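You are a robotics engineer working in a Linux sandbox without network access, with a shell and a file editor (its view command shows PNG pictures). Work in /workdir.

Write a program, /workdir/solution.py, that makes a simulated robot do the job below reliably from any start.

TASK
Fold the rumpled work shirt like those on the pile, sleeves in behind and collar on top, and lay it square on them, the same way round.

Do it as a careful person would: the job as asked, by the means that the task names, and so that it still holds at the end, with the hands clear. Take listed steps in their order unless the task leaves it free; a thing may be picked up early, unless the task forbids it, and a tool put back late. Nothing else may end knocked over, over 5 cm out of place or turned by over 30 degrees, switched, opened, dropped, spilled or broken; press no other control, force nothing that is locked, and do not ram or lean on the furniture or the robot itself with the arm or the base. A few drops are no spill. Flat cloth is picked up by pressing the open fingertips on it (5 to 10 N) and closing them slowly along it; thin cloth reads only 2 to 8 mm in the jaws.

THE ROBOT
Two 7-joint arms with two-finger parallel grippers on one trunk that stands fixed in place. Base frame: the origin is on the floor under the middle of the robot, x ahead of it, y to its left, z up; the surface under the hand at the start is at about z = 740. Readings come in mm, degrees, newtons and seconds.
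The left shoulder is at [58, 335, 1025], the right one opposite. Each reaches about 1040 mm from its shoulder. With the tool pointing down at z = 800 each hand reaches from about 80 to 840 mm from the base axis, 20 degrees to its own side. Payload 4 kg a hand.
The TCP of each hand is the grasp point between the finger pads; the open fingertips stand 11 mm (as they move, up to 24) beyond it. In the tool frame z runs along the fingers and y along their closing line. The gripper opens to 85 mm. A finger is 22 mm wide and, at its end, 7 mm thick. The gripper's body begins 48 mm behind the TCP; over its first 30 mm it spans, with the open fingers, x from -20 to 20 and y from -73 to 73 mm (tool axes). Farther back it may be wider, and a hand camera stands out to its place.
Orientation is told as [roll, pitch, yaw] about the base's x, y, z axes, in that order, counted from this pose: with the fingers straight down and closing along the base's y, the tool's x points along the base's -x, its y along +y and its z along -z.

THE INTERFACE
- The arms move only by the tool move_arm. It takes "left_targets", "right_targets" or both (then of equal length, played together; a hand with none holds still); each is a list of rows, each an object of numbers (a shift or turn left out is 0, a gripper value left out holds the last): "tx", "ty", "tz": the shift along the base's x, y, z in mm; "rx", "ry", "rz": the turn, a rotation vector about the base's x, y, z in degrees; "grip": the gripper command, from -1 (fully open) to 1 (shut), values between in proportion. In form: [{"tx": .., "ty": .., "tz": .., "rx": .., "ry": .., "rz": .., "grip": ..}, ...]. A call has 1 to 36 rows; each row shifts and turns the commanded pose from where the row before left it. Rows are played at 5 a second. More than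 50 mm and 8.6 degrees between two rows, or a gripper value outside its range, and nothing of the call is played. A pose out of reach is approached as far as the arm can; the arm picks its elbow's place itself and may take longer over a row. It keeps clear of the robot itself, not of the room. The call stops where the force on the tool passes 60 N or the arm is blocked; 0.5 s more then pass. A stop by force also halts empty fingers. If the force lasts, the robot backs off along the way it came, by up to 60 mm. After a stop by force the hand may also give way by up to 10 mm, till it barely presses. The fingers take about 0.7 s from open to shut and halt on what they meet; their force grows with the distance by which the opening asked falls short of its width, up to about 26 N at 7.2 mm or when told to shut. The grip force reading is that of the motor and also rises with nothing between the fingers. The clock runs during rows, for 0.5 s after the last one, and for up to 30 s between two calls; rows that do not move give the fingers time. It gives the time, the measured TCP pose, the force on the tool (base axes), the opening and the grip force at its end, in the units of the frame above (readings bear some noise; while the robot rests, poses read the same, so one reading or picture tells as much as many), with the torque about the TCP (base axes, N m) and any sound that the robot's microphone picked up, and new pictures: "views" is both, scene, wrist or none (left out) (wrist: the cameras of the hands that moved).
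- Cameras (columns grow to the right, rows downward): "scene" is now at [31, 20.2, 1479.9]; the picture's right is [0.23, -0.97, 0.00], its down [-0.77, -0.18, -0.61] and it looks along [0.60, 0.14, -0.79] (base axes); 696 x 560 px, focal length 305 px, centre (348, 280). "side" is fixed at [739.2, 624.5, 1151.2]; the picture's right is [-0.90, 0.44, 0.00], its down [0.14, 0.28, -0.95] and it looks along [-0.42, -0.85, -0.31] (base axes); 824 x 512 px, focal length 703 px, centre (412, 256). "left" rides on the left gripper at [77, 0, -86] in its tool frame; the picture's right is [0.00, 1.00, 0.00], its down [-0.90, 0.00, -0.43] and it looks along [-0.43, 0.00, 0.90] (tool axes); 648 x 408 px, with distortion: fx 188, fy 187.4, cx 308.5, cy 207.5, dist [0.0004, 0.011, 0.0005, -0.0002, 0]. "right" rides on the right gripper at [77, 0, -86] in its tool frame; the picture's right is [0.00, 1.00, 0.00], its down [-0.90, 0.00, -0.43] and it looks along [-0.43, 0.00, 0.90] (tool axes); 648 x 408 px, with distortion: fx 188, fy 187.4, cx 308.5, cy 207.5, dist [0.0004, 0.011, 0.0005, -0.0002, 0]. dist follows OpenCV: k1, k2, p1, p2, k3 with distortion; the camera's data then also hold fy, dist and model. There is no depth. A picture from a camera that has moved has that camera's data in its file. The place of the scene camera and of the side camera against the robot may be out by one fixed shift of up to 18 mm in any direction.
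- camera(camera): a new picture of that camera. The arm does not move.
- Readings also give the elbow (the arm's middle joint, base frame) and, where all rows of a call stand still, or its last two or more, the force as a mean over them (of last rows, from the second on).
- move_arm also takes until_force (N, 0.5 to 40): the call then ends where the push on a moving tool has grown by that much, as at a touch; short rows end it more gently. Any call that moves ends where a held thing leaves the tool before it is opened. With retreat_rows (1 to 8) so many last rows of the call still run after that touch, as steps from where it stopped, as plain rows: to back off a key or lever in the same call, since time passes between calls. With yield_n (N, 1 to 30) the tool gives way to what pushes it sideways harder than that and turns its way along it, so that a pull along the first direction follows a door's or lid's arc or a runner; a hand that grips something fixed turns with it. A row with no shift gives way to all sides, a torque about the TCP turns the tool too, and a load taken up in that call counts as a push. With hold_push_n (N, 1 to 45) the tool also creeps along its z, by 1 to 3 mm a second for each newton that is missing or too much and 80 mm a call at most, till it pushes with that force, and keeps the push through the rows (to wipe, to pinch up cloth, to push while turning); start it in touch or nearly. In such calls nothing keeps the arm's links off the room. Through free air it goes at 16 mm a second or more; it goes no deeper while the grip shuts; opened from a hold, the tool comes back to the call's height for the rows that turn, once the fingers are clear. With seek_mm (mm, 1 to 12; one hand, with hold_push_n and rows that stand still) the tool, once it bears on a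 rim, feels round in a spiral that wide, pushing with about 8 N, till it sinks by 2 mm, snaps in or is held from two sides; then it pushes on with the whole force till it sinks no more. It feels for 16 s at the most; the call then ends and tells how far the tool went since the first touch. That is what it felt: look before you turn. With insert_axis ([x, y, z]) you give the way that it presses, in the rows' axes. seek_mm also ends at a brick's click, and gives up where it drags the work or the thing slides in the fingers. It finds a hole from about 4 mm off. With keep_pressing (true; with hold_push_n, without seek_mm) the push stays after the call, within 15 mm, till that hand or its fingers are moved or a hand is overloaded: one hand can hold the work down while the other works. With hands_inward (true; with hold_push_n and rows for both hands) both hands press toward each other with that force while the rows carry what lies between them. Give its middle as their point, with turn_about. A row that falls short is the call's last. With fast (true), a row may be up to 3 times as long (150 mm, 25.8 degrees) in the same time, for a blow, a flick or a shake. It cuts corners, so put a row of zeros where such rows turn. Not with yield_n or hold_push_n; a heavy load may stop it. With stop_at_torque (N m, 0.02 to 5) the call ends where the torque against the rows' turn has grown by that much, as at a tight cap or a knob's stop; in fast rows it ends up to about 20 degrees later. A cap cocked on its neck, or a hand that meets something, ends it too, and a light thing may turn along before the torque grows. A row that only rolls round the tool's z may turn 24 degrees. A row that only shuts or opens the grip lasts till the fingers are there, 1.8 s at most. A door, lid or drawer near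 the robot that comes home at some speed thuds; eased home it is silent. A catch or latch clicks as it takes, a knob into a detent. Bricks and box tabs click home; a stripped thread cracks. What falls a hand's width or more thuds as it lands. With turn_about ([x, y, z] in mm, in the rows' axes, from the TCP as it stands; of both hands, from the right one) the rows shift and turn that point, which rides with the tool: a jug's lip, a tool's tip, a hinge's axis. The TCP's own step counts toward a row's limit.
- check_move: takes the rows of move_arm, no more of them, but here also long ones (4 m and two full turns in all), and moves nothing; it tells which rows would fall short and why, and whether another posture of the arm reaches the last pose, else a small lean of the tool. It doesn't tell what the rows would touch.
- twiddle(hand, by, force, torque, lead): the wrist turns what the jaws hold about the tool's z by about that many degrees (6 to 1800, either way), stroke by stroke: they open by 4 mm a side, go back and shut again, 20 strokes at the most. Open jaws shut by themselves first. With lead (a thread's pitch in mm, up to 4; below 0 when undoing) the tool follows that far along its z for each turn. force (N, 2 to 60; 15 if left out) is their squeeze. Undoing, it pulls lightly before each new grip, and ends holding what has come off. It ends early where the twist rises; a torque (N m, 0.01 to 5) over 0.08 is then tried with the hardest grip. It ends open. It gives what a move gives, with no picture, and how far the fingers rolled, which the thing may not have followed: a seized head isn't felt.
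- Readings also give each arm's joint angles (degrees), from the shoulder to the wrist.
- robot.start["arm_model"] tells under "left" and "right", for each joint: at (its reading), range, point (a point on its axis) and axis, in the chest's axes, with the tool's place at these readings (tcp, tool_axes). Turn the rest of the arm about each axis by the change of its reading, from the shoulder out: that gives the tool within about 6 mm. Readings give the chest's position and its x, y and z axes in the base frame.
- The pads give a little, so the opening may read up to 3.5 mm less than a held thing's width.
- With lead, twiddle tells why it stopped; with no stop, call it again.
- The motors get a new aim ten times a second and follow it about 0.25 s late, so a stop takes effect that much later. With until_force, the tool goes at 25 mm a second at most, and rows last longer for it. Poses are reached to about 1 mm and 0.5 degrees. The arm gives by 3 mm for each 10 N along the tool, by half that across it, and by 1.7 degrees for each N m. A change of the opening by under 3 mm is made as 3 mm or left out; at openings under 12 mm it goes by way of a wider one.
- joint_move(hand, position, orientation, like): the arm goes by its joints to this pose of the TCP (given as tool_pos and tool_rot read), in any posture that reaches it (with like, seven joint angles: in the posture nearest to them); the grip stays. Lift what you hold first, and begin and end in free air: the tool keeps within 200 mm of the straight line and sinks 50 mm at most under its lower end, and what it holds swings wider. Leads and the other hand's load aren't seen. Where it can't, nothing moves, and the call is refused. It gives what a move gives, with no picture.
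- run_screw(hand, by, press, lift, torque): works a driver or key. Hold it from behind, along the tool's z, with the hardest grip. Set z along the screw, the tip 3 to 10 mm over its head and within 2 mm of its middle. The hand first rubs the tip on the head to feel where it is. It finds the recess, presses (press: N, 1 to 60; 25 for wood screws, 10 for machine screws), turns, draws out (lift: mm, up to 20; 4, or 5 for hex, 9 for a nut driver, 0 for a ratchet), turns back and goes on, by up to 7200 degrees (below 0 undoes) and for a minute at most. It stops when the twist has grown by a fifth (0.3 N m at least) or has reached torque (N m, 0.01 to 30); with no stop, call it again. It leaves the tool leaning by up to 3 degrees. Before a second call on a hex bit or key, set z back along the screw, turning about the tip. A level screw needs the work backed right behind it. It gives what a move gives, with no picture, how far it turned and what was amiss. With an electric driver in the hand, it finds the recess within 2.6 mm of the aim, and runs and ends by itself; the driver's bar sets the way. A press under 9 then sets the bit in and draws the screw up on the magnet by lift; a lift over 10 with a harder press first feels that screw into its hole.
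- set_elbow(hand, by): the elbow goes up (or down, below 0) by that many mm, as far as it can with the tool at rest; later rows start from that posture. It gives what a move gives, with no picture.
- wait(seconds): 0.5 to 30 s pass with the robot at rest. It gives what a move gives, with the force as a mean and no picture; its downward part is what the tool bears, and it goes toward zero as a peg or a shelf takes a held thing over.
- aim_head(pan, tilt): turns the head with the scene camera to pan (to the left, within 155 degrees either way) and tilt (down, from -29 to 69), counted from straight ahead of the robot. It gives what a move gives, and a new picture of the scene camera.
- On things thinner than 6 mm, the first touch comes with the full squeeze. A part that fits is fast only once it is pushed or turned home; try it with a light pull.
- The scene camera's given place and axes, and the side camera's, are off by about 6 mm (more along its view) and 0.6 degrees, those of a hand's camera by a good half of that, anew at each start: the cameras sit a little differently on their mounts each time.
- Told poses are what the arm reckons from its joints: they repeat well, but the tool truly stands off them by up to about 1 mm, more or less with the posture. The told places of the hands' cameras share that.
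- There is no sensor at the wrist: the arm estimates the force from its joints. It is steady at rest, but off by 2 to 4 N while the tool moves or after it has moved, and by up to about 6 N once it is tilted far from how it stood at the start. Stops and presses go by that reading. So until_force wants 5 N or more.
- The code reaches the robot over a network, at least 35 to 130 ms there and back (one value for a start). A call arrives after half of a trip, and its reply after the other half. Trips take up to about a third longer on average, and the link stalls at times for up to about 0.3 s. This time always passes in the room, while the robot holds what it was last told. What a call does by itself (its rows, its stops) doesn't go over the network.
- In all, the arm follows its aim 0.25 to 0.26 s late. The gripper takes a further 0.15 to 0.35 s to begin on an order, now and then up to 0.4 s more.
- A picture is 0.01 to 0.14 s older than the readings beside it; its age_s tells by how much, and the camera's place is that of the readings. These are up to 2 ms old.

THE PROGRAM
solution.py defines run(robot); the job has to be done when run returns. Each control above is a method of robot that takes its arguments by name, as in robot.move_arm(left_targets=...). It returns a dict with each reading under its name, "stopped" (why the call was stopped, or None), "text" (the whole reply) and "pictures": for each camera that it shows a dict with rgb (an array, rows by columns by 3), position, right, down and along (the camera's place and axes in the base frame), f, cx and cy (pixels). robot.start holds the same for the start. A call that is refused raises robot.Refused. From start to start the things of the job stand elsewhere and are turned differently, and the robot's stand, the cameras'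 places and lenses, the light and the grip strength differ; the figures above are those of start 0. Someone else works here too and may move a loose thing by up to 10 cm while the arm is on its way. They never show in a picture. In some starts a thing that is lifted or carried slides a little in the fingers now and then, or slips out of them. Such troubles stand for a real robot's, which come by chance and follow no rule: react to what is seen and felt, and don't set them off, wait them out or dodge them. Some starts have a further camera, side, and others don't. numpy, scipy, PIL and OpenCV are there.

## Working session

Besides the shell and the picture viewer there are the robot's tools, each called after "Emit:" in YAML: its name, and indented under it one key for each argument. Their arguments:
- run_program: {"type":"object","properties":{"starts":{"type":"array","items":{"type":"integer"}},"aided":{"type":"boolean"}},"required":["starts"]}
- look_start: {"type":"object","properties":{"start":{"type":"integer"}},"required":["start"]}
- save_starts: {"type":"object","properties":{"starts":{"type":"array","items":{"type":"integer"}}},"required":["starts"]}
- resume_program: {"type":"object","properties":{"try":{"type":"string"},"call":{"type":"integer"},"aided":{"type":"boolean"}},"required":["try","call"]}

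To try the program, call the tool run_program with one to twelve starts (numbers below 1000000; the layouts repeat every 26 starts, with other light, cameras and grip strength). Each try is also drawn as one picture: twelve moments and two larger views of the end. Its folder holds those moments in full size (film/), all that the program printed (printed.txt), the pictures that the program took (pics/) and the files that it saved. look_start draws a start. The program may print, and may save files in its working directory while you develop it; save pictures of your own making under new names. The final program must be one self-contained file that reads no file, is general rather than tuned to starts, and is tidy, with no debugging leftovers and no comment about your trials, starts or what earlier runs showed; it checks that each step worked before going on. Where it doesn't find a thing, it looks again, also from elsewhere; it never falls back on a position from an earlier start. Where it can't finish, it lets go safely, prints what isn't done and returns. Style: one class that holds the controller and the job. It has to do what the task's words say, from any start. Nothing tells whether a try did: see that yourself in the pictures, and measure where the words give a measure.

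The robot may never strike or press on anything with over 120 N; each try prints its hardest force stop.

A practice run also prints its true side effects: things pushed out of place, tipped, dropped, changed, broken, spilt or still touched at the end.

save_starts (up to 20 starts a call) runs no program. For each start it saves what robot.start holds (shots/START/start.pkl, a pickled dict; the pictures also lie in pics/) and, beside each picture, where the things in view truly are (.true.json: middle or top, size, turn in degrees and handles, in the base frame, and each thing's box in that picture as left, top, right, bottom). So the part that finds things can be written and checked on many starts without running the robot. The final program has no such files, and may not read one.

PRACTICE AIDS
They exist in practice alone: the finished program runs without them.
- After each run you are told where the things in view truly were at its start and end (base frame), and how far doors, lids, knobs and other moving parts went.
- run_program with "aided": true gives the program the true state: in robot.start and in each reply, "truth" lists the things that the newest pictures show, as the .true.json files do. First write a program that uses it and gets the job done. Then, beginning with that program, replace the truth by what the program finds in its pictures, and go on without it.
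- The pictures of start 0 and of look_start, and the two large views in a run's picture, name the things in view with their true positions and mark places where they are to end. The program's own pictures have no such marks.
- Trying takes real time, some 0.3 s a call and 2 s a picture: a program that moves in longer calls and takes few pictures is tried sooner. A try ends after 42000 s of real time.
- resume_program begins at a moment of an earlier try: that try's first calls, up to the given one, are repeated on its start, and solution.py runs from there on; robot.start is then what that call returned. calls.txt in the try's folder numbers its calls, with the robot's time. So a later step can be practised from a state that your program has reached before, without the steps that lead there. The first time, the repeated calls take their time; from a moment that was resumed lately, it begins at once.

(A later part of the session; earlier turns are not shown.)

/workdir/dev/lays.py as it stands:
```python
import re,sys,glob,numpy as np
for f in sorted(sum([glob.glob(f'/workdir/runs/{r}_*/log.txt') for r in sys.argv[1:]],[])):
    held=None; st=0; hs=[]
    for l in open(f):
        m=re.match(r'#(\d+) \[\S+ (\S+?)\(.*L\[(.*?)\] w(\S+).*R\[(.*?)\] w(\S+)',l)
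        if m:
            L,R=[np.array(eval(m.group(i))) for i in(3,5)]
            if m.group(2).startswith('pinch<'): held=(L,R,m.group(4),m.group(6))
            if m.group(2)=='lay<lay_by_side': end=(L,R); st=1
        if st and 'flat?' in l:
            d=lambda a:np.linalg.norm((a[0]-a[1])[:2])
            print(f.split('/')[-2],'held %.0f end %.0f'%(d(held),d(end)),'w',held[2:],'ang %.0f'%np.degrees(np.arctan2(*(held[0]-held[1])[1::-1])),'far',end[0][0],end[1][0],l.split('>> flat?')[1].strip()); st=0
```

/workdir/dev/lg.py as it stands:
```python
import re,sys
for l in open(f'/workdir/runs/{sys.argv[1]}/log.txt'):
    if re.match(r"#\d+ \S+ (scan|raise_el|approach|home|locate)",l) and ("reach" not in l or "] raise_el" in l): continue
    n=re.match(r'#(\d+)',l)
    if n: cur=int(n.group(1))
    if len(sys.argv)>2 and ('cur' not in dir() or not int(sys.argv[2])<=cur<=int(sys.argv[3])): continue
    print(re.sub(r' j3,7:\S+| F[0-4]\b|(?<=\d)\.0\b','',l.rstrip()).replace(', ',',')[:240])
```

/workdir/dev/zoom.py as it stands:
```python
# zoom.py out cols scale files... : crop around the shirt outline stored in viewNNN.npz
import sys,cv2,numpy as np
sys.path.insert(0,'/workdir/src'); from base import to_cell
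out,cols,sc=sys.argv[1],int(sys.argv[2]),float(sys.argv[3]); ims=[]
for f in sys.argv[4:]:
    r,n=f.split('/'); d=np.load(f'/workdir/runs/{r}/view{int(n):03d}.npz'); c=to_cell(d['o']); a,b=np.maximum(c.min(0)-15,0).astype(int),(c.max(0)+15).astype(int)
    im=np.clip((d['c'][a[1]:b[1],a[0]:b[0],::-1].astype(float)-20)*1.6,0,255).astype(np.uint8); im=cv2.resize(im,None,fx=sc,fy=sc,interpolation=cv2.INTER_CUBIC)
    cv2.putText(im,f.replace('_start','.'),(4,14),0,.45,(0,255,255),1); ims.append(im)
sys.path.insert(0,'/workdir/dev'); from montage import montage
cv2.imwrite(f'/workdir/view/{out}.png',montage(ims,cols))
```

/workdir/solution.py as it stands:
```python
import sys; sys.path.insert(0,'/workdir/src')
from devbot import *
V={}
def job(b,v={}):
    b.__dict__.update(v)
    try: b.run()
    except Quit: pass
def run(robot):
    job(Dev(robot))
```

View /workdir/view/z.png

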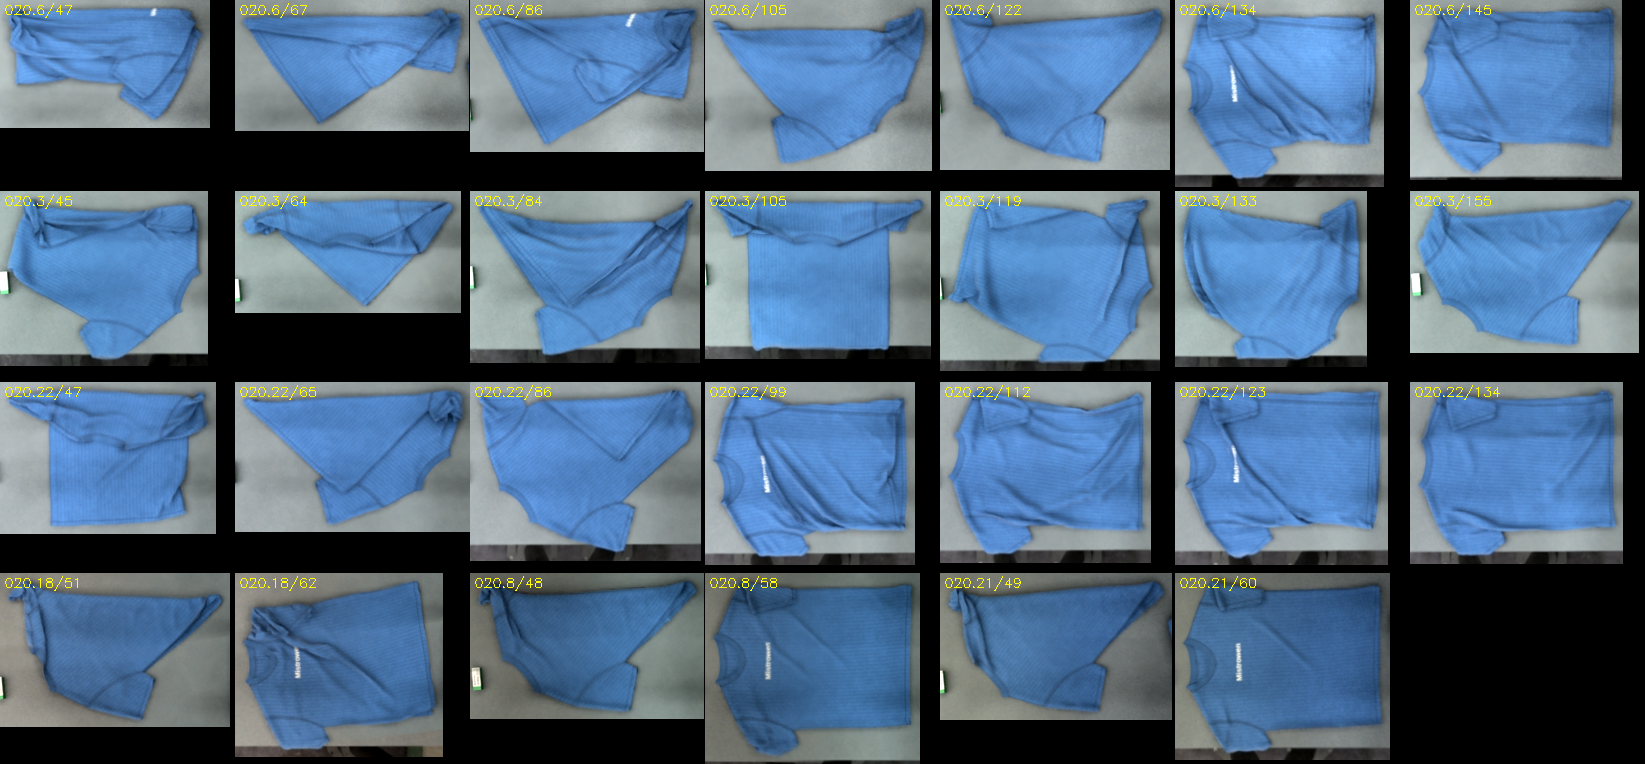

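```bash
cd /workdir && python3 dev/lg.py 020_start3 165 196; echo; python3 dev/lg.py 020_start6 146 175; grep -n "def fold_side" -A42 dev/base_016.py | head -80; grep -h ">> side" runs/020_start{6,3,22}/log.txt | cut -c1-120
```

```text
#171 [389.7|5995] pinch<take(6) L[378,277,771] w2.9 t3 R[455,-273,770] w2.9 t0
#172 [392.7|6101] lay<lay_by_side(11) L[246,295,1397] w2.9 t40 R[246,-262,1397] w2.9 t39
#173 [397.5|6199] lay<lay_by_side(21) L[874,295,750] w2.9 t17 F6 R[875,-262,748] w2.9 t19
#174 [400.1|6252] release<lay(5) L[912,310,836] w23.7 t27 R[912,-276,836] w23.7 t26
     T [[901,-280,748],[470,-281,742],[350,209,681],[811,287,752]] neck [644,373,742] 0.9 770
   >> flat? pose=[680,-277,93.1] collar=0.949 length=647.6 skew=1.8 hem=3.3 width=447.2 up=0 creases=0.016
#180 [413.4|6322] pinch<take(6) L[894,316,758] w3.6 t22 R[899,-268,759] w2.9 t26
#181 [415.8|6382] fold_over<fold_side(9) L[737,304,756] w3.6 t0 R[765,-273,757] w2.9 t0
#182 [418.8|6451] release<fold_side(5) L[701,303,845] w23.7 t0 R[715,-277,844] w23.7 t0
     T [[713,-279,765],[474,-283,742],[349,206,687],[706,287,745]] neck [648,371,742] 0.68 774
   >> sides held=[[244.3,583.4],[215.3,-2.1]] pose=[685.3,-279.8,93.4] edges=[[-225.7,109.5],[-217.2,115.9],[-218.3,124.7],[-291.8,123.2],[-266.8,122.5]] neck=[1.9,646.7]
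#190 [437.5|6625] pinch<take(6) L[396,259,755] w2.3 t0 R[467,-268,756] w3.2 t0
#191 [439.6|6679] fold_over<fold_side(7) L[546,263,755] w2.3 t0 R[566,-256,754] w3.2 t0
#192 [441.6|6731] release<fold_side(5) L[581,265,844] w24.4 t0 R[616,-253,844] w24.4 t0
     T [[706,-279,765],[626,-266,754],[487,267,741],[701,287,745]] neck [644,371,742] 0.54 776
   >> sides held=[[-258,554.7],[-216.7,25.3]] pose=[685.3,-279.8,93.4] edges=[[-132.9,105.5],[-158.6,113.9],[-174.4,122.7],[-193.2,119.5],[-134.5,116.6]] neck=[-0.1,646.8]
PRINT Attempt 1 did not work out: the sides are not folded straight.
#196 [448.7|6761] let_go<start_over(1) L[730,278,1075] w50.4 t18 R[730,-141,1077] w85.2 t17

#151 [363.5|5722] pinch<take(6) L[831,90,758] w3.6 t20 R[839,-479,758] w2.9 t18
#152 [366.5|5778] fold_over<fold_side(8) L[773,87,754] w3.6 t8 R[701,-470,755] w2.9 t0
#153 [368.8|5819] release<fold_side(5) L[736,89,845] w24.5 t3 R[650,-469,845] w23.5 t0
     T [[677,-486,748],[425,-487,742],[309,6,741],[722,45,745]] neck [637,148,745] 0.77 786
   >> sides held=[[196.1,582.2],[222.2,13.3]] pose=[616.2,-485.8,88.2] edges=[[-235.7,160.8],[-229.2,163.3],[-233.9,168.3],[-338.7,163.9],[-258.1,150.1]] neck=[2.2,633.1]
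#161 [384.2|5878] pinch<take(6) L[363,58,755] w4.3 t0 R[391,-475,755] w2.9 t0
#162 [386.7|5929] fold_over<fold_side(10) L[576,46,754] w4.3 t0 R[554,-475,754] w2.9 t0
#163 [388.7|5972] release<fold_side(5) L[611,46,844] w23.5 t0 R[604,-476,845] w24 t0
     T [[675,-486,748],[521,-486,750],[549,52,754],[717,43,745]] neck [631,150,744] 0.56 785
   >> sides held=[[-270.7,535.7],[-225.3,4]] pose=[616.2,-485.8,88.2] edges=[[-141.7,158.8],[-149.2,161.3],[-137.9,166.6],[-128.4,161.9],[-110,146.1]] neck=[6.7,633.2]
#169 [407.1|6169] pinch<take(6) L[502,-484,769] w4.1 t45 R[750,-478,762] w2.4 t3
#170 [410.7|6264] fold_hem<fold_and_stack(15) L[512,68,768] w4.1 t12 R[760,73,768] w2.4 t17
#171 [412.7|6311] release<fold_hem(5) L[513,121,858] w24 t10 R[762,127,859] w24.5 t25
     T [[690,114,750],[529,116,752],[554,56,749],[717,41,745]] neck [631,150,742] 0.3 784
   >> package pose=[633.9,-182.7,90.1] edges=[[-155.8,160.2],[-163.7,160.3],[-159.7,158.3],[-155.6,158.4],[-155.5,156.5],[-155.5,154.6],[-153.4,148.6]] ends=[[10.9,312.9],[4.8,356.8],[-3.3,330.7],[-5.5,336.5],[0.5,326.5]] neck=[12.2,328.4]
PRINT The folded shirt measures 314 by 357 mm.
PRINT Attempt 1 did not work out: the folded shirt is not of the pile's size.
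#175 [419.8|6329] let_go<start_over(1) L[424,70,1075] w50.4 t0 R[425,-351,1075] w85.2 t0
814:    def fold_side(self, view, pose, sign):
815-        """Fold the far (+1) or the near (-1) side with its sleeve onto the back."""
816-        def choose(seen):
817-            shoulder = seen.rim(place(pose, (268, 590)), give=55) if sign > 0 else seen.rim(place(pose, (-275, 568)), give=30)
818-            return {"left": shoulder, "right": seen.rim(seen.hem_corner(pose, sign), give=40)}
819-
820-        held = self.take(view, choose, lift=15)
821-        slack = {"left": 48, "right": 24}
822-        targets = {hand: place(pose, unplace(pose, xy) * [-1, 1] + [sign * (2 * FOLD + slack[hand]), 0]) for hand, xy in held.items()}
823-        self.fold_over(held, targets, 14, self.pull_in)
824-        self.release({hand: place((0, 0, pose[2]), (-wipe * sign, 0)) for hand, wipe in (("left", 36), ("right", 50))})
825-        view = self.survey(7)
826-        self.note("sides", edges=[view.edges(pose, a) for a in (40, 150, 300, 450, 570)], neck=unplace(pose, view.frame(pose, 120)[2][:2]))
827-        return view
828-
829-    def far_and_near(self, spots):
830-        """Share out two spots that lie one behind the other; the near hand ducks under the far one's arm."""
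831-        spots = sorted(spots, key=lambda spot: -spot[0][0])
832-        far, near = min((HANDS, HANDS[::-1]), key=lambda hands: max(
833-            self.pinch_pose(hand, *spot, 3.0)[3] for hand, spot in zip(hands, spots)) + 8 * (hands[0] == "right"))
834-        self.duck[near] = 1.0
835-        return dict(zip((far, near), spots))
836-
837-    def fold_hem(self, view, pose):
838-        """Roll the hem over onto the shoulders; returns the package's view and the pose that the hem had."""
839-        pose, _, neck, _ = view.frame(pose, 120)
840-        length, way = np.linalg.norm(neck[:2] - pose[:2]), toward(pose[2])
841-
842-        def choose(seen):
843-            return self.far_and_near([(place(pose, (across, seen.ends(pose, across)[0] + 14)), pose[2] + 180, 45.0)
844-                                      for across in seen.edges(pose, 40) + (26, -26)])
845-
846-        held = self.take(view, choose, floor=2.0, scoop=4, lift=20)
847-        drag = place(pose, (0, 620))[1] - max(300.0, place(self.pile, whole(FOLDED))[:, 1].max() + 375)
848-        if drag > 40:
849-            self.carry({hand: [above(xy + 8 * way, 70), above(xy + (12 - drag) * way, 70)] for hand, xy in held.items()}, ease=1)
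850-            pose, held = np.append(pose[:2] - drag * way, pose[2]), {hand: xy - drag * way for hand, xy in held.items()}
851-        reach = 2 * (length + 15 - FOLDED_LENGTH) - 76
852-        stations = ((30, 75), (110, 85), (reach - 150, 85), (reach - 40, 46), (reach, self.hem_height))
853-        self.carry({hand: [above(xy + ahead * way, height) for ahead, height in stations] for hand, xy in held.items()}, ease=1)
854-        self.release({hand: 58 * way for hand in HANDS})
855-        view = self.survey(12)
856-        self.note("package", edges=[view.edges(pose, a) for a in (350, 400, 500, 570)], ends=[view.ends(pose, a) for a in (-115, -75, 0, 75, 115)])
   >> side sign=1.0 pose=[-0.3, -289.8, 36.9] cost=44.6 expected=0.0 up=0.0
   >> side sign=-1.0 pose=[1014.9, -326.2, 138.7] cost=42.4 expected=0.0 up=0.0
   >> side sign=1.0 pose=[841.0, 160.7, 267.5] cost=5.8 expected=0.0 up=0.0
   >> side sign=-1.0 pose=[676.0, -470.6, 64.0] cost=17.2 expected=0.0 up=0.0
   >> side sign=1.0 pose=[649.5, 60.9, 304.0] cost=18.4 expected=0.0 up=0.0
   >> side sign=-1.0 pose=[914.8, -523.9, 103.1] cost=13.6 expected=0.0 up=0.0
   >> side sign=1.0 pose=[600.2, 110.1, 301.2] cost=10.5 expected=0.0 up=0.0
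   >> side sign=-1.0 pose=[815.6, -499.4, 96.9] cost=11.8 expected=0.0 up=0.0
   >> side sign=1.0 pose=[965.1, 47.1, 221.0] cost=4.6 expected=1.0 up=0.0
   >> side sign=-1.0 pose=[577.0, 160.3, 263.0] cost=25.9 expected=1.0 up=0.0
   >> side sign=1.0 pose=[603.5, -467.7, 101.4] cost=22.3 expected=1.0 up=0.0
   >> side sign=-1.0 pose=[939.4, -355.7, 140.2] cost=4.1 expected=1.0 up=0.0
   >> sides held=[[196.1, 582.2], [222.2, 13.3]] pose=[616.2, -485.8, 88.2] edges=[[-235.7, 160.8], [-229.2, 163.3], [-2
   >> sides held=[[-270.7, 535.7], [-225.3, 4.0]] pose=[616.2, -485.8, 88.2] edges=[[-141.7, 158.8], [-149.2, 161.3], [-
   >> side sign=1.0 pose=[163.8, -99.5, 26.3] cost=28.2 expected=0.0 up=0.0
   >> side sign=-1.0 pose=[703.3, 446.5, 244.0] cost=28.4 expected=0.0 up=0.0
   >> side sign=1.0 pose=[112.3, -203.0, 47.8] cost=44.4 expected=0.0 up=0.0
   >> side sign=-1.0 pose=[1113.5, -48.9, 149.4] cost=42.3 expected=0.0 up=0.0
   >> side sign=1.0 pose=[896.3, 395.4, 240.1] cost=9.9 expected=0.0 up=0.0
   >> side sign=-1.0 pose=[666.9, 428.3, 259.3] cost=17.1 expected=1.0 up=0.0
   >> side sign=1.0 pose=[1078.5, 387.5, 248.9] cost=14.8 expected=1.0 up=0.0
   >> side sign=-1.0 pose=[1116.2, -309.2, 116.9] cost=22.7 expected=1.0 up=0.0
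   >> side sign=1.0 pose=[987.3, 245.4, 218.1] cost=4.5 expected=1.0 up=0.0
   >> side sign=-1.0 pose=[609.0, 392.3, 259.2] cost=22.1 expected=1.0 up=0.0
   >> side sign=1.0 pose=[992.3, 203.6, 205.7] cost=13.9 expected=1.0 up=0.0
   >> side sign=-1.0 pose=[991.7, -77.5, 155.8] cost=12.3 expected=1.0 up=0.0
   >> side sign=1.0 pose=[688.4, -262.8, 100.8] cost=13.9 expected=1.0 up=0.0
   >> side sign=-1.0 pose=[704.0, 376.6, 256.6] cost=11.2 expected=0.0 up=0.0
   >> side sign=1.0 pose=[670.6, -332.0, 103.6] cost=18.4 expected=1.0 up=0.0
   >> side sign=-1.0 pose=[672.7, 342.1, 255.7] cost=10.3 expected=0.0 up=0.0
   >> side sign=1.0 pose=[663.5, -195.9, 99.7] cost=19.8 expected=0.0 up=0.0
   >> side sign=-1.0 pose=[1038.8, -79.7, 145.9] cost=4.3 expected=1.0 up=0.0
   >> sides held=[[244.3, 583.4], [215.3, -2.1]] pose=[685.3, -279.8, 93.4] edges=[[-225.7, 109.5], [-217.2, 115.9], [-2
   >> sides held=[[-258.0, 554.7], [-216.7, 25.3]] pose=[685.3, -279.8, 93.4] edges=[[-132.9, 105.5], [-158.6, 113.9], [
   >> side sign=1.0 pose=[654.1, 343.3, 289.1] cost=23.8 expected=0.0 up=0.0
   >> side sign=-1.0 pose=[766.1, -268.1, 90.3] cost=22.6 expected=0.0 up=0.0
   >> side sign=1.0 pose=[143.5, 5.3, 8.1] cost=43.0 expected=0.0 up=0.0
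   >> side sign=-1.0 pose=[998.1, -529.8, 107.6] cost=42.7 expected=0.0 up=0.0
   >> side sign=1.0 pose=[1065.2, 59.8, 206.3] cost=15.9 expected=1.0 up=0.0
   >> side sign=-1.0 pose=[1068.9, -213.0, 155.7] cost=22.2 expected=1.0 up=0.0
   >> side sign=1.0 pose=[1040.5, 161.1, 228.4] cost=5.4 expected=1.0 up=0.0
   >> side sign=-1.0 pose=[625.8, 217.0, 272.0] cost=27.2 expected=1.0 up=0.0
   >> side sign=1.0 pose=[674.2, -384.9, 102.1] cost=21.6 expected=1.0 up=0.0
   >> side sign=-1.0 pose=[962.2, -308.2, 136.1] cost=5.3 expected=1.0 up=0.0
   >> sides held=[[240.7, 572.9], [220.9, 10.5]] pose=[687.1, -401.0, 91.2] edges=[[-224.4, 149.7], [-230.2, 148.1], [-2
   >> sides held=[[-279.3, 545.2], [-211.0, 9.6]] pose=[687.1, -401.0, 91.2] edges=[[-152.3, 143.8], [-156.2, 142.1], [-
```

```bash
cd /workdir && grep -E '>> (sides|fold)' runs/01[3-6]_start*/log.txt | cut -c1-300; ls runs/020_start3/pics | tail -60 | tr '\n' ' '
```

```text
runs/013_start21/log.txt:   >> sides edges=[[-229.5, 136.7], [-235.7, 138.4], [-231.3, 132.7], [-304.9, 125.3], [-283.0, 121.0]] neck=[-1.8, 659.1]
runs/013_start21/log.txt:   >> sides edges=[[-125.3, 130.7], [-131.7, 138.4], [-129.3, 128.9], [-118.9, 123.2], [-107.0, 117.0]] neck=[-5.6, 658.9]
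runs/013_start22/log.txt:   >> sides edges=[[-230.8, 113.5], [-237.6, 115.0], [-242.8, 105.5], [-302.1, 100.1], [-292.3, 92.2]] neck=[4.1, 648.8]
runs/013_start22/log.txt:   >> sides edges=[[-131.0, 109.5], [-133.5, 111.0], [-128.7, 103.7], [-116.0, 98.1], [-106.2, 89.9]] neck=[0.3, 648.4]
runs/013_start6/log.txt:   >> sides edges=[[-236.9, 131.3], [-245.0, 139.3], [-239.8, 132.4], [-302.7, 125.6], [-282.8, 109.3]] neck=[3.6, 632.8]
runs/013_start6/log.txt:   >> sides edges=[[-118.9, 127.4], [-119.0, 137.1], [-117.7, 134.4], [-110.7, 121.6], [-102.9, 101.3]] neck=[1.3, 632.7]
runs/015_start22/log.txt:   >> sides edges=[[-234.3, 139.8], [-224.9, 145.2], [-217.7, 150.4], [-350.5, 147.5], [-251.1, 130.9]] neck=[0.6, 640.0]
runs/015_start22/log.txt:   >> sides edges=[[-138.2, 137.8], [-148.9, 143.2], [-135.7, 146.4], [-130.5, 145.5], [-127.2, 130.9]] neck=[0.2, 640.2]
runs/016_start1/log.txt:   >> sides edges=[[-239.1, 140.5], [-239.3, 149.0], [-244.4, 148.0], [-313.7, 134.9], [-309.1, 112.4]] neck=[-5.1, 656.3]
runs/016_start1/log.txt:   >> sides edges=[[-135.5, 124.0], [-144.5, 130.2], [-140.1, 131.8], [-135.0, 118.8], [-123.2, 98.1]] neck=[-14.8, 653.8]
runs/016_start11/log.txt:   >> sides edges=[[-231.0, 127.1], [-231.3, 136.9], [-236.5, 139.8], [-309.8, 140.6], [-288.1, 136.0]] neck=[1.0, 656.4]
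runs/016_start11/log.txt:   >> sides edges=[[-135.0, 119.2], [-151.3, 130.7], [-144.5, 133.8], [-133.5, 134.6], [-118.1, 130.0]] neck=[0.2, 656.8]
runs/016_start21/log.txt:   >> sides edges=[[-231.3, 135.5], [-232.3, 144.3], [-241.1, 149.7], [-346.1, 144.9], [-277.0, 139.3]] neck=[-2.9, 652.9]
runs/016_start21/log.txt:   >> sides edges=[[-127.2, 131.3], [-138.2, 140.4], [-139.0, 145.7], [-139.9, 138.8], [-127.4, 133.4]] neck=[-6.1, 652.8]
runs/016_start22/log.txt:   >> sides edges=[[-239.7, 153.0], [-239.9, 157.3], [-241.9, 155.0], [-319.9, 150.8], [-300.5, 140.2]] neck=[0.4, 653.9]
runs/016_start22/log.txt:   >> sides edges=[[-127.7, 144.9], [-131.7, 153.3], [-136.0, 151.0], [-134.2, 144.8], [-128.4, 134.2]] neck=[-1.9, 654.1]
184_scene.json 184_scene.png 185_scene.json 185_scene.png 187_left.json 187_left.png 187_right.json 187_right.png 188_left.json 188_left.png 188_right.json 188_right.png 195_scene.json 195_scene.png 196_scene.json 196_scene.png 198_left.json 198_left.png 198_right.json 198_right.png 199_left.json 199_left.png 199_right.json 199_right.png 204_scene.json 204_scene.png 206_left.json 206_left.png 206_right.json 206_right.png 207_left.json 207_left.png 207_right.json 207_right.png 214_scene.json 214_scene.png 216_left.json 216_left.png 216_right.json 216_right.png 217_left.json 217_left.png 217_right.json 217_right.png 223_right.json 223_right.png 224_right.json 224_right.png 226_left.json 226_left.png 226_right.json 226_right.png 228_left.json 228_left.png 228_right.json 228_right.png 234_scene.json 234_scene.png 235_scene.json 235_scene.png 
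```

```bash
cd /workdir && for s in 18 8 21 22; do echo == $s; python3 dev/lg.py 020_start$s | awk '/>> sides/{n++} n>=2' | head -22 | cut -c1-215; done; python3 dev/zoom.py z 3 1.5 020_start18/92 020_start18/102 020_start18/119 020_start8/85 020_start8/94 020_start8/118 020_start21/90 020_start21/99 020_start21/126 020_start22/159 020_start22/168 020_start22/196
```

```text
== 18
   >> sides held=[[-287.1,567.9],[-217.4,11.4]] pose=[647.8,112.7,92.1] edges=[[-136.6,135.9],[-140.2,145.9],[-141,155.5],[-141.6,153],[-137.2,134.9]] neck=[-10,656.1]
#96 [228.8|2960] pinch<take(6) L[758,130,762] w2.5 t7 R[537,124,765] w4.8 t26
#97 [231.2|3077] fold_hem<fold_and_stack(8) L[769,-124,811] w2.5 t24 R[549,-129,810] w4.8 t12
#98 [235.4|3279] fold_hem<fold_and_stack(14) L[743,455,767] w2.5 t0 R[522,450,769] w4.8 t40
#99 [237.4|3389] release<fold_hem(5) L[740,509,858] w24.5 t1 R[520,505,871] w23.5 t47
     T [[706,485,746],[599,515,752],[552,411,749],[721,411,745]] neck [634,512,742] 0.28 783
   >> package pose=[661.9,189,93.7] edges=[[-150.1,144.7],[-148,146.8],[-147.4,147.9],[-142.9,148.1],[-140.3,142.6],[-135.7,133.2],[-135.1,130.2]] ends=[[10.1,334.8],[7.5,346.9],[-1.4,326],[-6.2,337.1],[-6.8,314.5]]
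PRINT The folded shirt measures 291 by 349 mm.
   >> pile pose=[600.5,-45.4,-0.2] true=[[606,-57,769,1],[610,-61,749,-3]]
#109 [254.6|3476] pinch_layers<take(4) L[783,206,745] w50.5 t11 R[534,208,749] w50 t30
#110 [261.2|3906] pinch_layers<take(4) L[789,225,752] w7.5 t24 F5 R[527,225,753] w7.5 t36
   >> stack pose=[661.7,189.1,93.7] held=[[129.2,27.5],[-132.3,44.9]] hang=304.2
#111 [264.6|4063] stack<fold_and_stack(14) L[784,294,1101] w7.2 t21 R[524,276,1103] w7.2 t52
#112 [269.7|4306] stack<fold_and_stack(22) L[793,75,1118] w6.8 t31 R[796,-186,1118] w7.2 t26
#113 [273.6|4495] stack<fold_and_stack(16) L[464,72,800] w6.8 t0 R[467,-190,801] w7.5 t0
#114 [275.7|4583] release<stack(5) L[427,72,890] w40 t0 R[430,-190,889] w40.5 t0
#115 [279.3|4590] park<view_pile(7) L[441,503,1075] w40 t0 R[430,-190,889] w40.5 t0
   >> pile pose=[605.8,-55.9,0.7] true=[[606,-57,769,1],[610,-61,749,-3]]
     T [[716,41,789],[736,-147,784],[665,-179,795],[644,-25,784]] neck [762,-84,781] 0.3 817
   >> true corners=[[159.3,129.2],[-158.2,103.8],[-140.3,-186.6],[148,-172.6]] centre=[6.5,-30.1] neck=[29.7,155.5] own=[[-96.1,111.7],[92.3,128.4],[123,56.9],[-31.3,38.6]] top=38
   >> placed edges=[[-145.8,152.3],[-146.9,145.2],[-150,154.2],[-157.2,156.9],[-138.5,155.7]] ends=[[-196.4,155.7],[-194.9,177.2],[-189.8,166.3],[-184.8,177.4],[-183.2,160.9]] print=[13.7,-10] slant=-1.4 creases=0.0
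PRINT On the pile it overhangs by 21 mm,and its print is 14 mm off the middle.
== 8
   >> sides held=[[-287.1,554.5],[-226,2.4]] pose=[590,-324.8,87.4] edges=[[-114.3,150.5],[-121.3,159.5],[-122.2,160.6],[-120.6,149.8],[-110.5,124.2]] neck=[-9.1,658.2]
#90 [232|3128] pinch<take(6) L[504,-318,766] w5.1 t35 R[715,-320,762] w3.5 t4
#91 [236.5|3361] fold_hem<fold_and_stack(17) L[509,294,769] w3.5 t4 R[721,292,769] w3.5 t35
#92 [239|3455] release<fold_hem(5) L[509,348,858] w24.3 t5 R[721,345,851] w23.7 t45
     T [[650,302,744],[525,291,749],[559,235,749],[693,221,745]] neck [605,335,742] 0.26 787
   >> package pose=[624.8,9.2,92.6] edges=[[-139.8,140.5],[-140,138.7],[-140.1,140.6],[-138.3,140.2],[-138.5,134.1],[-134.7,131.7],[-130.8,133.9]] ends=[[9.9,328.2],[6,350.6],[-1.4,323.3],[-4.8,333.9],[-2.6,324.1]] 
PRINT The folded shirt measures 279 by 351 mm.
   >> pile pose=[535,-707.2,19.3] true=[[534,-708,769,20],[538,-718,749,17]]
#102 [257.4|3493] slide_pile<fetch_pile(4) L[368,228,1074] w85.1 t0 R[537,-914,742] w51.8 t8
   >> down plan=[537.2,-914.1,742.2] off=[-0.149,0.481,-0.113]
#103 [258.4|3495] slide_pile<fetch_pile(2) L[368,228,1074] w85.1 t0 R[538,-894,742] w51.8 t5
   >> down plan=[537.2,-894.1,741.7] off=[0.413,-0.177,0.536]
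#104 [262.8|3508] slide_pile<fetch_pile(19) L[368,228,1074] w85.1 t0 R[537,-721,890] w51.8 t0
   >> pile pose=[537.2,-522.2,19.5] true=[[519,-520,769,22],[522,-532,749,20]]
   >> pile width edges=[-138.7,137.6]
#109 [273.5|3571] pinch_layers<take(4) L[741,27,747] w50.6 t13 R[506,28,747] w49.9 t22
#110 [276.5|3797] pinch_layers<take(4) L[746,44,752] w8 t26 R[500,44,751] w6.7 t30
   >> stack pose=[624.8,9.2,92.8] held=[[123.2,29],[-123.1,41.4]] hang=305.9
#111 [279.9|3987] stack<fold_and_stack(14) L[742,111,1104] w7.7 t20 R[497,99,1106] w6.7 t34
#112 [285.2|4252] stack<fold_and_stack(24) L[655,-339,1119] w7.7 t50 F8 R[743,-565,1119] w6.7 t22 F8
#113 [289.1|4444] stack<fold_and_stack(16) L[349,-459,805] w7.7 t24 F6 R[435,-690,799] w6.7 t0 F5
#114 [292|4562] release<stack(5) L[311,-470,892] w40.3 t26 R[403,-704,890] w39.7 t0
== 21
   >> sides held=[[-291.8,553.4],[-223.8,2.2]] pose=[595.7,-376.1,91] edges=[[-135,137.1],[-141.3,151],[-142.7,157.5],[-138.2,147.9],[-132.2,130]] neck=[-4.3,646.6]
#95 [234.9|3077] pinch<take(6) L[489,-384,769] w3.6 t40 R[707,-366,762] w2.4 t4
#96 [239.5|3277] fold_hem<fold_and_stack(16) L[472,207,767] w3.6 t3 R[689,225,768] w2.4 t22
#97 [241.8|3402] release<fold_hem(5) L[471,261,857] w24.4 t2 R[688,278,857] w23.7 t30
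     T [[624,228,746],[526,279,745],[507,179,749],[699,182,751]] neck [578,272,742] 0.28 801
   >> package pose=[595.3,-47.6,93.3] edges=[[-147.7,145],[-145.8,145.3],[-145.5,145.6],[-145.2,145.6],[-142.9,142.3],[-142.6,140.3],[-138.3,136.4]] ends=[[5.9,343.1],[3.6,342.3],[-0.7,316.4],[-4.9,331.8],[-4.8,303.
PRINT The folded shirt measures 291 by 342 mm.
   >> pile pose=[624.6,-586.7,14.4] true=[[626,-584,769,15],[630,-588,749,12]]
#107 [261.4|3468] slide_pile<fetch_pile(4) L[421,180,1074] w84.8 t0 R[626,-785,741] w51.9 t4
   >> down plan=[626,-785.2,741.5] off=[0.447,0.307,-0.208]
#108 [262.5|3470] slide_pile<fetch_pile(2) L[421,180,1073] w84.8 t0 R[627,-765,742] w51.9 t1
   >> down plan=[626,-765.2,740.9] off=[1,0.5,0.9]
#109 [267|3485] slide_pile<fetch_pile(19) L[421,180,1073] w84.8 t0 R[625,-590,890] w51.9 t0
   >> pile pose=[626,-395.6,14.7] true=[[613,-391,769,17],[617,-399,749,15]]
   >> pile width edges=[-137.5,137]
#116 [279.7|3537] pinch_layers<take(4) L[718,-29,746] w50 t14 R[471,-32,747] w50 t18
#117 [281.8|3690] pinch_layers<take(4) L[722,-12,752] w8.4 t28 R[463,-16,750] w7.1 t28
   >> stack pose=[595.6,-47.6,93.5] held=[[128.6,27.9],[-130,40.1]] hang=297.6
#118 [285.4|3939] stack<fold_and_stack(15) L[718,54,1095] w8 t19 R[460,37,1096] w6.9 t23
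#119 [290.5|4176] stack<fold_and_stack(22) L[754,-220,1110] w7.6 t47 R[829,-464,1111] w6.9 t30 F5
#120 [294.2|4368] stack<fold_and_stack(15) L[447,-309,802] w7.6 t8 R[520,-559,801] w6.9 t0
#121 [296.5|4470] release<stack(5) L[411,-318,890] w40.5 t9 R[485,-570,889] w39.6 t0
== 22
   >> sides held=[[-279.3,545.2],[-211,9.6]] pose=[687.1,-401,91.2] edges=[[-152.3,143.8],[-156.2,142.1],[-147.2,139.1],[-136.1,138.2],[-125.6,126.6]] neck=[-1,647.1]
#163 [384.2|5665] pinch<take(6) L[560,-397,769] w2.4 t40 R[804,-386,763] w2.4 t9
#164 [388.9|5767] fold_hem<fold_and_stack(16) L[551,170,768] w2 t12 R[795,180,768] w2.4 t33
#165 [391.2|5814] release<fold_hem(5) L[550,225,858] w24 t10 R[794,233,854] w24.4 t40
     T [[733,220,746],[565,192,756],[569,160,750],[749,163,745]] neck [673,250,742] 0.28 793
   >> package pose=[670.5,-86.7,90.1] edges=[[-146.5,147.5],[-148.4,149.6],[-146.4,145.6],[-146.3,143.7],[-144.3,139.7],[-142.2,139.8],[-142.2,149.9]] ends=[[-5.2,328.8],[-7.2,352.8],[0.7,330.7],[4.6,348.6],[6.5,328
PRINT The folded shirt measures 290 by 353 mm.
   >> pile pose=[645.9,-753.8,-8] true=[[649,-758,769,-8],[652,-768,749,-11]]
#176 [412.2|5856] slide_pile<fetch_pile(4) L[517,172,1075] w85.1 t0 R[648,-954,750] w52.4 t30
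   >> down plan=[647.9,-954.2,750.6] off=[-0.22,0.615,-0.838]
#177 [413.3|5857] slide_pile<fetch_pile(2) L[517,172,1075] w85.1 t0 R[648,-935,751] w52.4 t29
   >> down plan=[647.9,-934.2,750.4] off=[-0.293,-0.427,0.867]
#178 [419.5|5874] slide_pile<fetch_pile(28) L[517,172,1075] w85.1 t0 R[648,-509,890] w52.4 t0
#179 [420.9|5876] park<view_pile(3) L[439,240,1075] w85.1 t0 R[648,-509,890] w52.4 t0
   >> pile pose=[647.9,-319.4,-7.9] true=[[649,-309,769,-5],[652,-325,749,-7]]
   >> pile width edges=[-137.7,137.7]
#187 [435.3|5913] pinch_layers<take(4) L[797,-64,749] w49.9 t27 R[546,-75,747] w50.4 t21
#188 [441.9|6104] pinch_layers<take(4) L[803,-45,754] w6.4 t38 R[539,-59,751] w6.8 t30
   >> stack pose=[670.2,-86.7,89.9] held=[[132.7,41.6],[-131.3,27.5]] hang=307.6
#189 [445.8|6221] stack<fold_and_stack(16) L[801,8,1107] w6.4 t34 R[539,10,1109] w6.4 t31
#190 [450.6|6336] stack<fold_and_stack(21) L[851,-201,1121] w5.9 t60 R[825,-460,1121] w6.4 t31
#191 [454.5|6464] stack<fold_and_stack(16) L[520,-165,801] w5.9 t0 R[495,-431,800] w6.4 t0 F5
```

View /workdir/view/z.png

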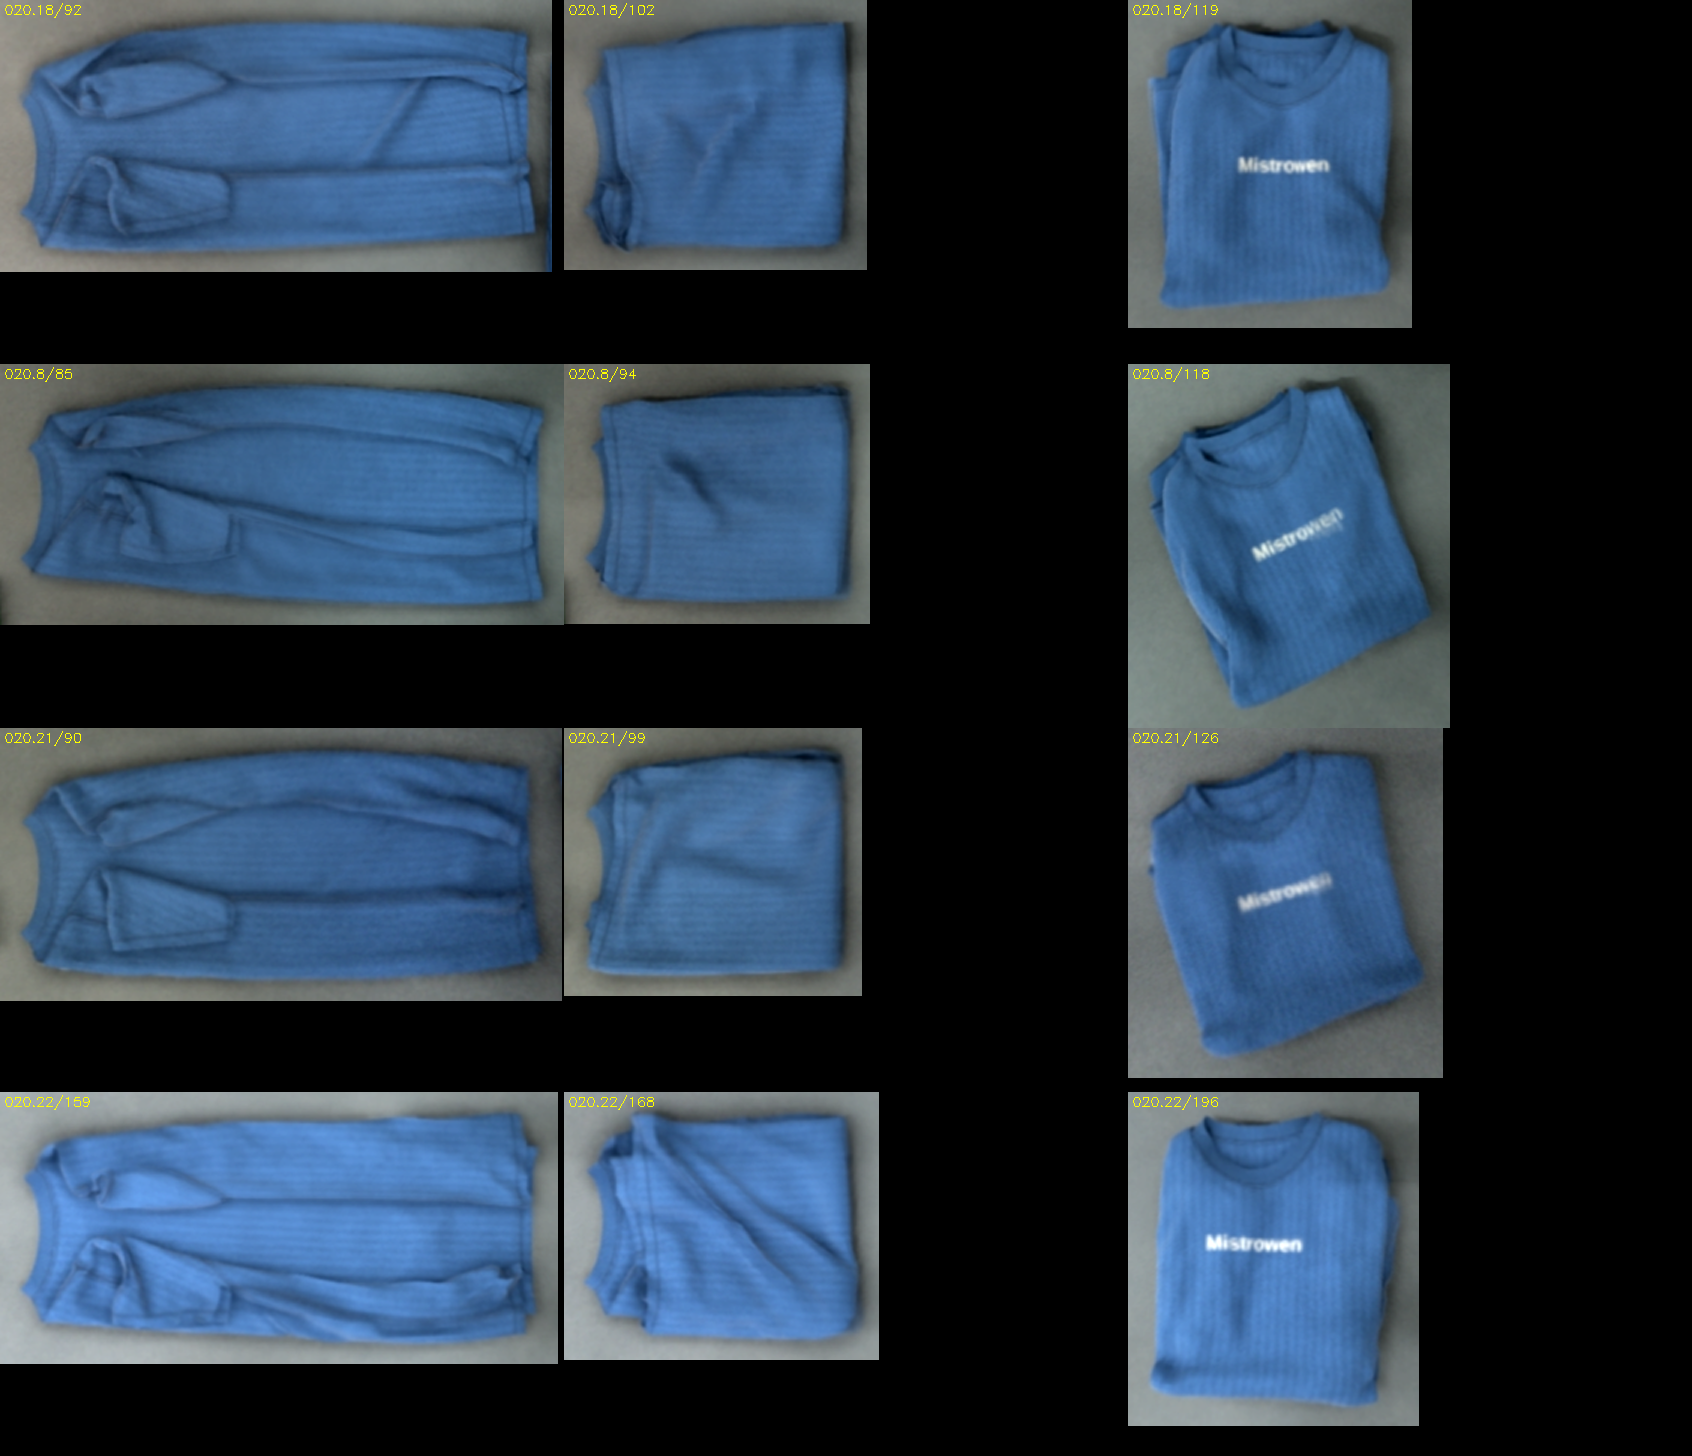

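```bash
cd /workdir && cat runs/016_start1/solution.py | head -60; grep -n "def fold_over" -A14 dev/base_016.py; ls dev; cat runs/013_start21/solution.py | head -50; python3 dev/lays.py 020 2>&1 | tail -30
```

```text
import sys; sys.path.insert(0,'/workdir/src')
from devbot import *
V={22:dict(),1:dict(layers=(60,(6,14)),bite=52),8:dict(grip_in=50,pull_in=2),11:dict(layers=(50,(10,24)),last_wipe=30,hem_height=30),21:dict(old=1,reaches=(860,860)),18:dict(grip_in=40,last_wipe=20)}
def job(b,v={}):
    b.__dict__.update(v)
    try:
        b.prepare(); b.note('ws',edge=b.edge,middle=b.middle,axis=b.axis,room=b.room)
        b.call('aim_head',pan=heading([550,b.middle-100]),tilt=42)
        view,pose=b.spread()
        for sign in(1,-1): view=b.fold_side(view,pose,sign)
        view,pose=b.fold_hem(view,pose); b.fetch_pile(view)
        (b.stack_a if v.get('old') else b.stack)(view,pose)
        b.result()
        if hasattr(b.robot,'arm'): b.return_pile()
    except Setback as e:
        b.log('SETBACK',e); b.let_go(); b.survey()
def run(robot):
    job(Dev(robot),V[int(os.getcwd().split('start')[-1])%26])
804:    def fold_over(self, spots, targets, rise, pull_in):
805-        """Swing the pinched edge over in an arc from `spots` to `targets`."""
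806-        inward = unit(spots["left"] - spots["right"]) * pull_in / 2
807-        ways = {}
808-        for hand, nearer in zip(HANDS, (-inward, inward)):
809-            middle, radius = (spots[hand] + targets[hand]) / 2 + nearer, (spots[hand] - targets[hand]) / 2
810-            ways[hand] = [above(middle + radius * np.cos(angle), rise + 0.8 * np.linalg.norm(radius) * np.sin(angle))
811-                          for angle in np.radians([25, 50, 75, 105, 130, 155, 180])]
812-        self.carry(ways, step=max(36.0, min(46.0, np.linalg.norm(radius) / 5)), ease=1)
813-
814-    def fold_side(self, view, pose, sign):
815-        """Fold the far (+1) or the near (-1) side with its sleeve onto the back."""
816-        def choose(seen):
817-            shoulder = seen.rim(place(pose, (268, 590)), give=55) if sign > 0 else seen.rim(place(pose, (-275, 568)), give=30)
818-            return {"left": shoulder, "right": seen.rim(seen.hem_corner(pose, sign), give=40)}
__pycache__
base_013.py
base_015.py
base_016.py
dry.py
exp007.py
geo.py
heaps.py
kin.py
last.py
lays.py
lg.py
lib.py
maps.py
mock.py
mock2.py
montage.py
pics.py
pilemeas.py
push.sh
pushtest.py
sol_full.py
tws.py
vis.py
wrapper.py
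zoom.py
import sys; sys.path.insert(0,'/workdir/src')
from devbot import *
def job(b):
    try:
        view,pose=b.fold(*b.spread())
        b.fetch_pile(view); b.stack(view,pose)
        pile=b.pile.copy(); v=b.locate_pile(PILE_TOP+8); b.dump(v); b.note('placed',off=unplace(pile,b.pile[:2]),turn=b.pile[2]-pile[2]); b.pile=pile
        b.return_pile()
    except Setback as e: b.log('SETBACK',e)
def run(robot):
    b=Dev(robot); b.home(); b.find_workspace(); b.note('ws',edge=b.edge,middle=b.middle,axis=b.axis,room=b.room)
    b.call('aim_head',pan=heading([550,b.middle-60]),tilt=42)
    job(b)
020_start18 held 532 end 541 w ('2.5', '2.5') ang 135 far 835 836 pose=[660.0, 178.0, 94.3] collar=3.0 length=603.3 skew=0.433 hem=2.2 width=433.2 up=1.0 creases=0.093
020_start18 held 532 end 535 w ('2.8', '3.5') ang 97 far 836 836 pose=[647.0, 113.0, 91.9] collar=1.8 length=659.8 skew=2.4 hem=0.652 width=462.3 up=0.0 creases=0.043
020_start21 held 511 end 541 w ('2.4', '3.6') ang 140 far 802 803 pose=[591.0, -388.0, 93.0] collar=1.4 length=652.4 skew=1.5 hem=2.6 width=473.2 up=1.0 creases=0.012
020_start21 held 546 end 547 w ('2.4', '2.4') ang 96 far 802 803 pose=[594.0, -376.0, 91.0] collar=1.9 length=646.6 skew=3.1 hem=2.0 width=460.1 up=0.0 creases=0.041
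020_start22 held 540 end 540 w ('2.9', '3.3') ang 142 far 879 879 pose=[679.0, -395.0, 95.1] collar=2.0 length=628.7 skew=4.4 hem=4.3 width=432.7 up=1.0 creases=0.097
020_start22 held 509 end 529 w ('2.9', '2.4') ang 97 far 880 880 pose=[674.0, -377.0, 87.9] collar=2.3 length=634.9 skew=2.8 hem=2.9 width=408.5 up=0.0 creases=0.061
020_start22 held 562 end 565 w ('2.9', '3.3') ang 91 far 880 880 pose=[683.0, -374.0, 90.9] collar=0.95 length=638.3 skew=1.8 hem=3.4 width=446.2 up=1.0 creases=0.043
020_start22 held 529 end 531 w ('2.9', '3.3') ang 94 far 879 880 pose=[683.0, -401.0, 90.8] collar=2.6 length=649.1 skew=0.518 hem=0.457 width=450.2 up=0.0 creases=0.018
020_start3 held 532 end 540 w ('3.6', '2.3') ang 157 far 875 875 pose=[647.0, -191.0, 79.6] collar=7.4 length=568.4 skew=0.576 hem=3.7 width=443.3 up=0.0 creases=0.029
020_start3 held 589 end 541 w ('2.3', '2.3') ang 98 far 876 876 pose=[668.0, -239.0, 85.8] collar=5.1 length=536.2 skew=12.3 hem=4.2 width=468.0 up=0.0 creases=0.041
020_start3 held 549 end 541 w ('2.9', '3.2') ang 148 far 874 874 pose=[671.0, -277.0, 93.3] collar=1.0 length=650.4 skew=2.1 hem=1.5 width=458.7 up=1.0 creases=0.016
020_start3 held 555 end 557 w ('2.9', '2.9') ang 98 far 874 875 pose=[680.0, -277.0, 93.1] collar=0.949 length=647.6 skew=1.8 hem=3.3 width=447.2 up=0.0 creases=0.016
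020_start6 held 560 end 540 w ('3.1', '2.9') ang 146 far 803 803 pose=[600.0, -472.0, 92.5] collar=1.3 length=621.0 skew=4.9 hem=5.1 width=420.8 up=1.0 creases=0.075
020_start6 held 501 end 531 w ('2.4', '2.9') ang 95 far 802 803 pose=[617.0, -486.0, 88.3] collar=3.1 length=636.2 skew=1.2 hem=1.7 width=448.5 up=0.0 creases=0.034
020_start8 held 515 end 541 w ('2.9', '2.9') ang 140 far 803 803 pose=[585.0, -342.0, 91.5] collar=1.3 length=655.6 skew=0.909 hem=1.9 width=478.4 up=1.0 creases=0.012
020_start8 held 550 end 552 w ('2.9', '2.6') ang 94 far 803 803 pose=[596.0, -324.0, 88.0] collar=1.6 length=658.7 skew=1.7 hem=1.5 width=454.6 up=0.0 creases=0.028
```

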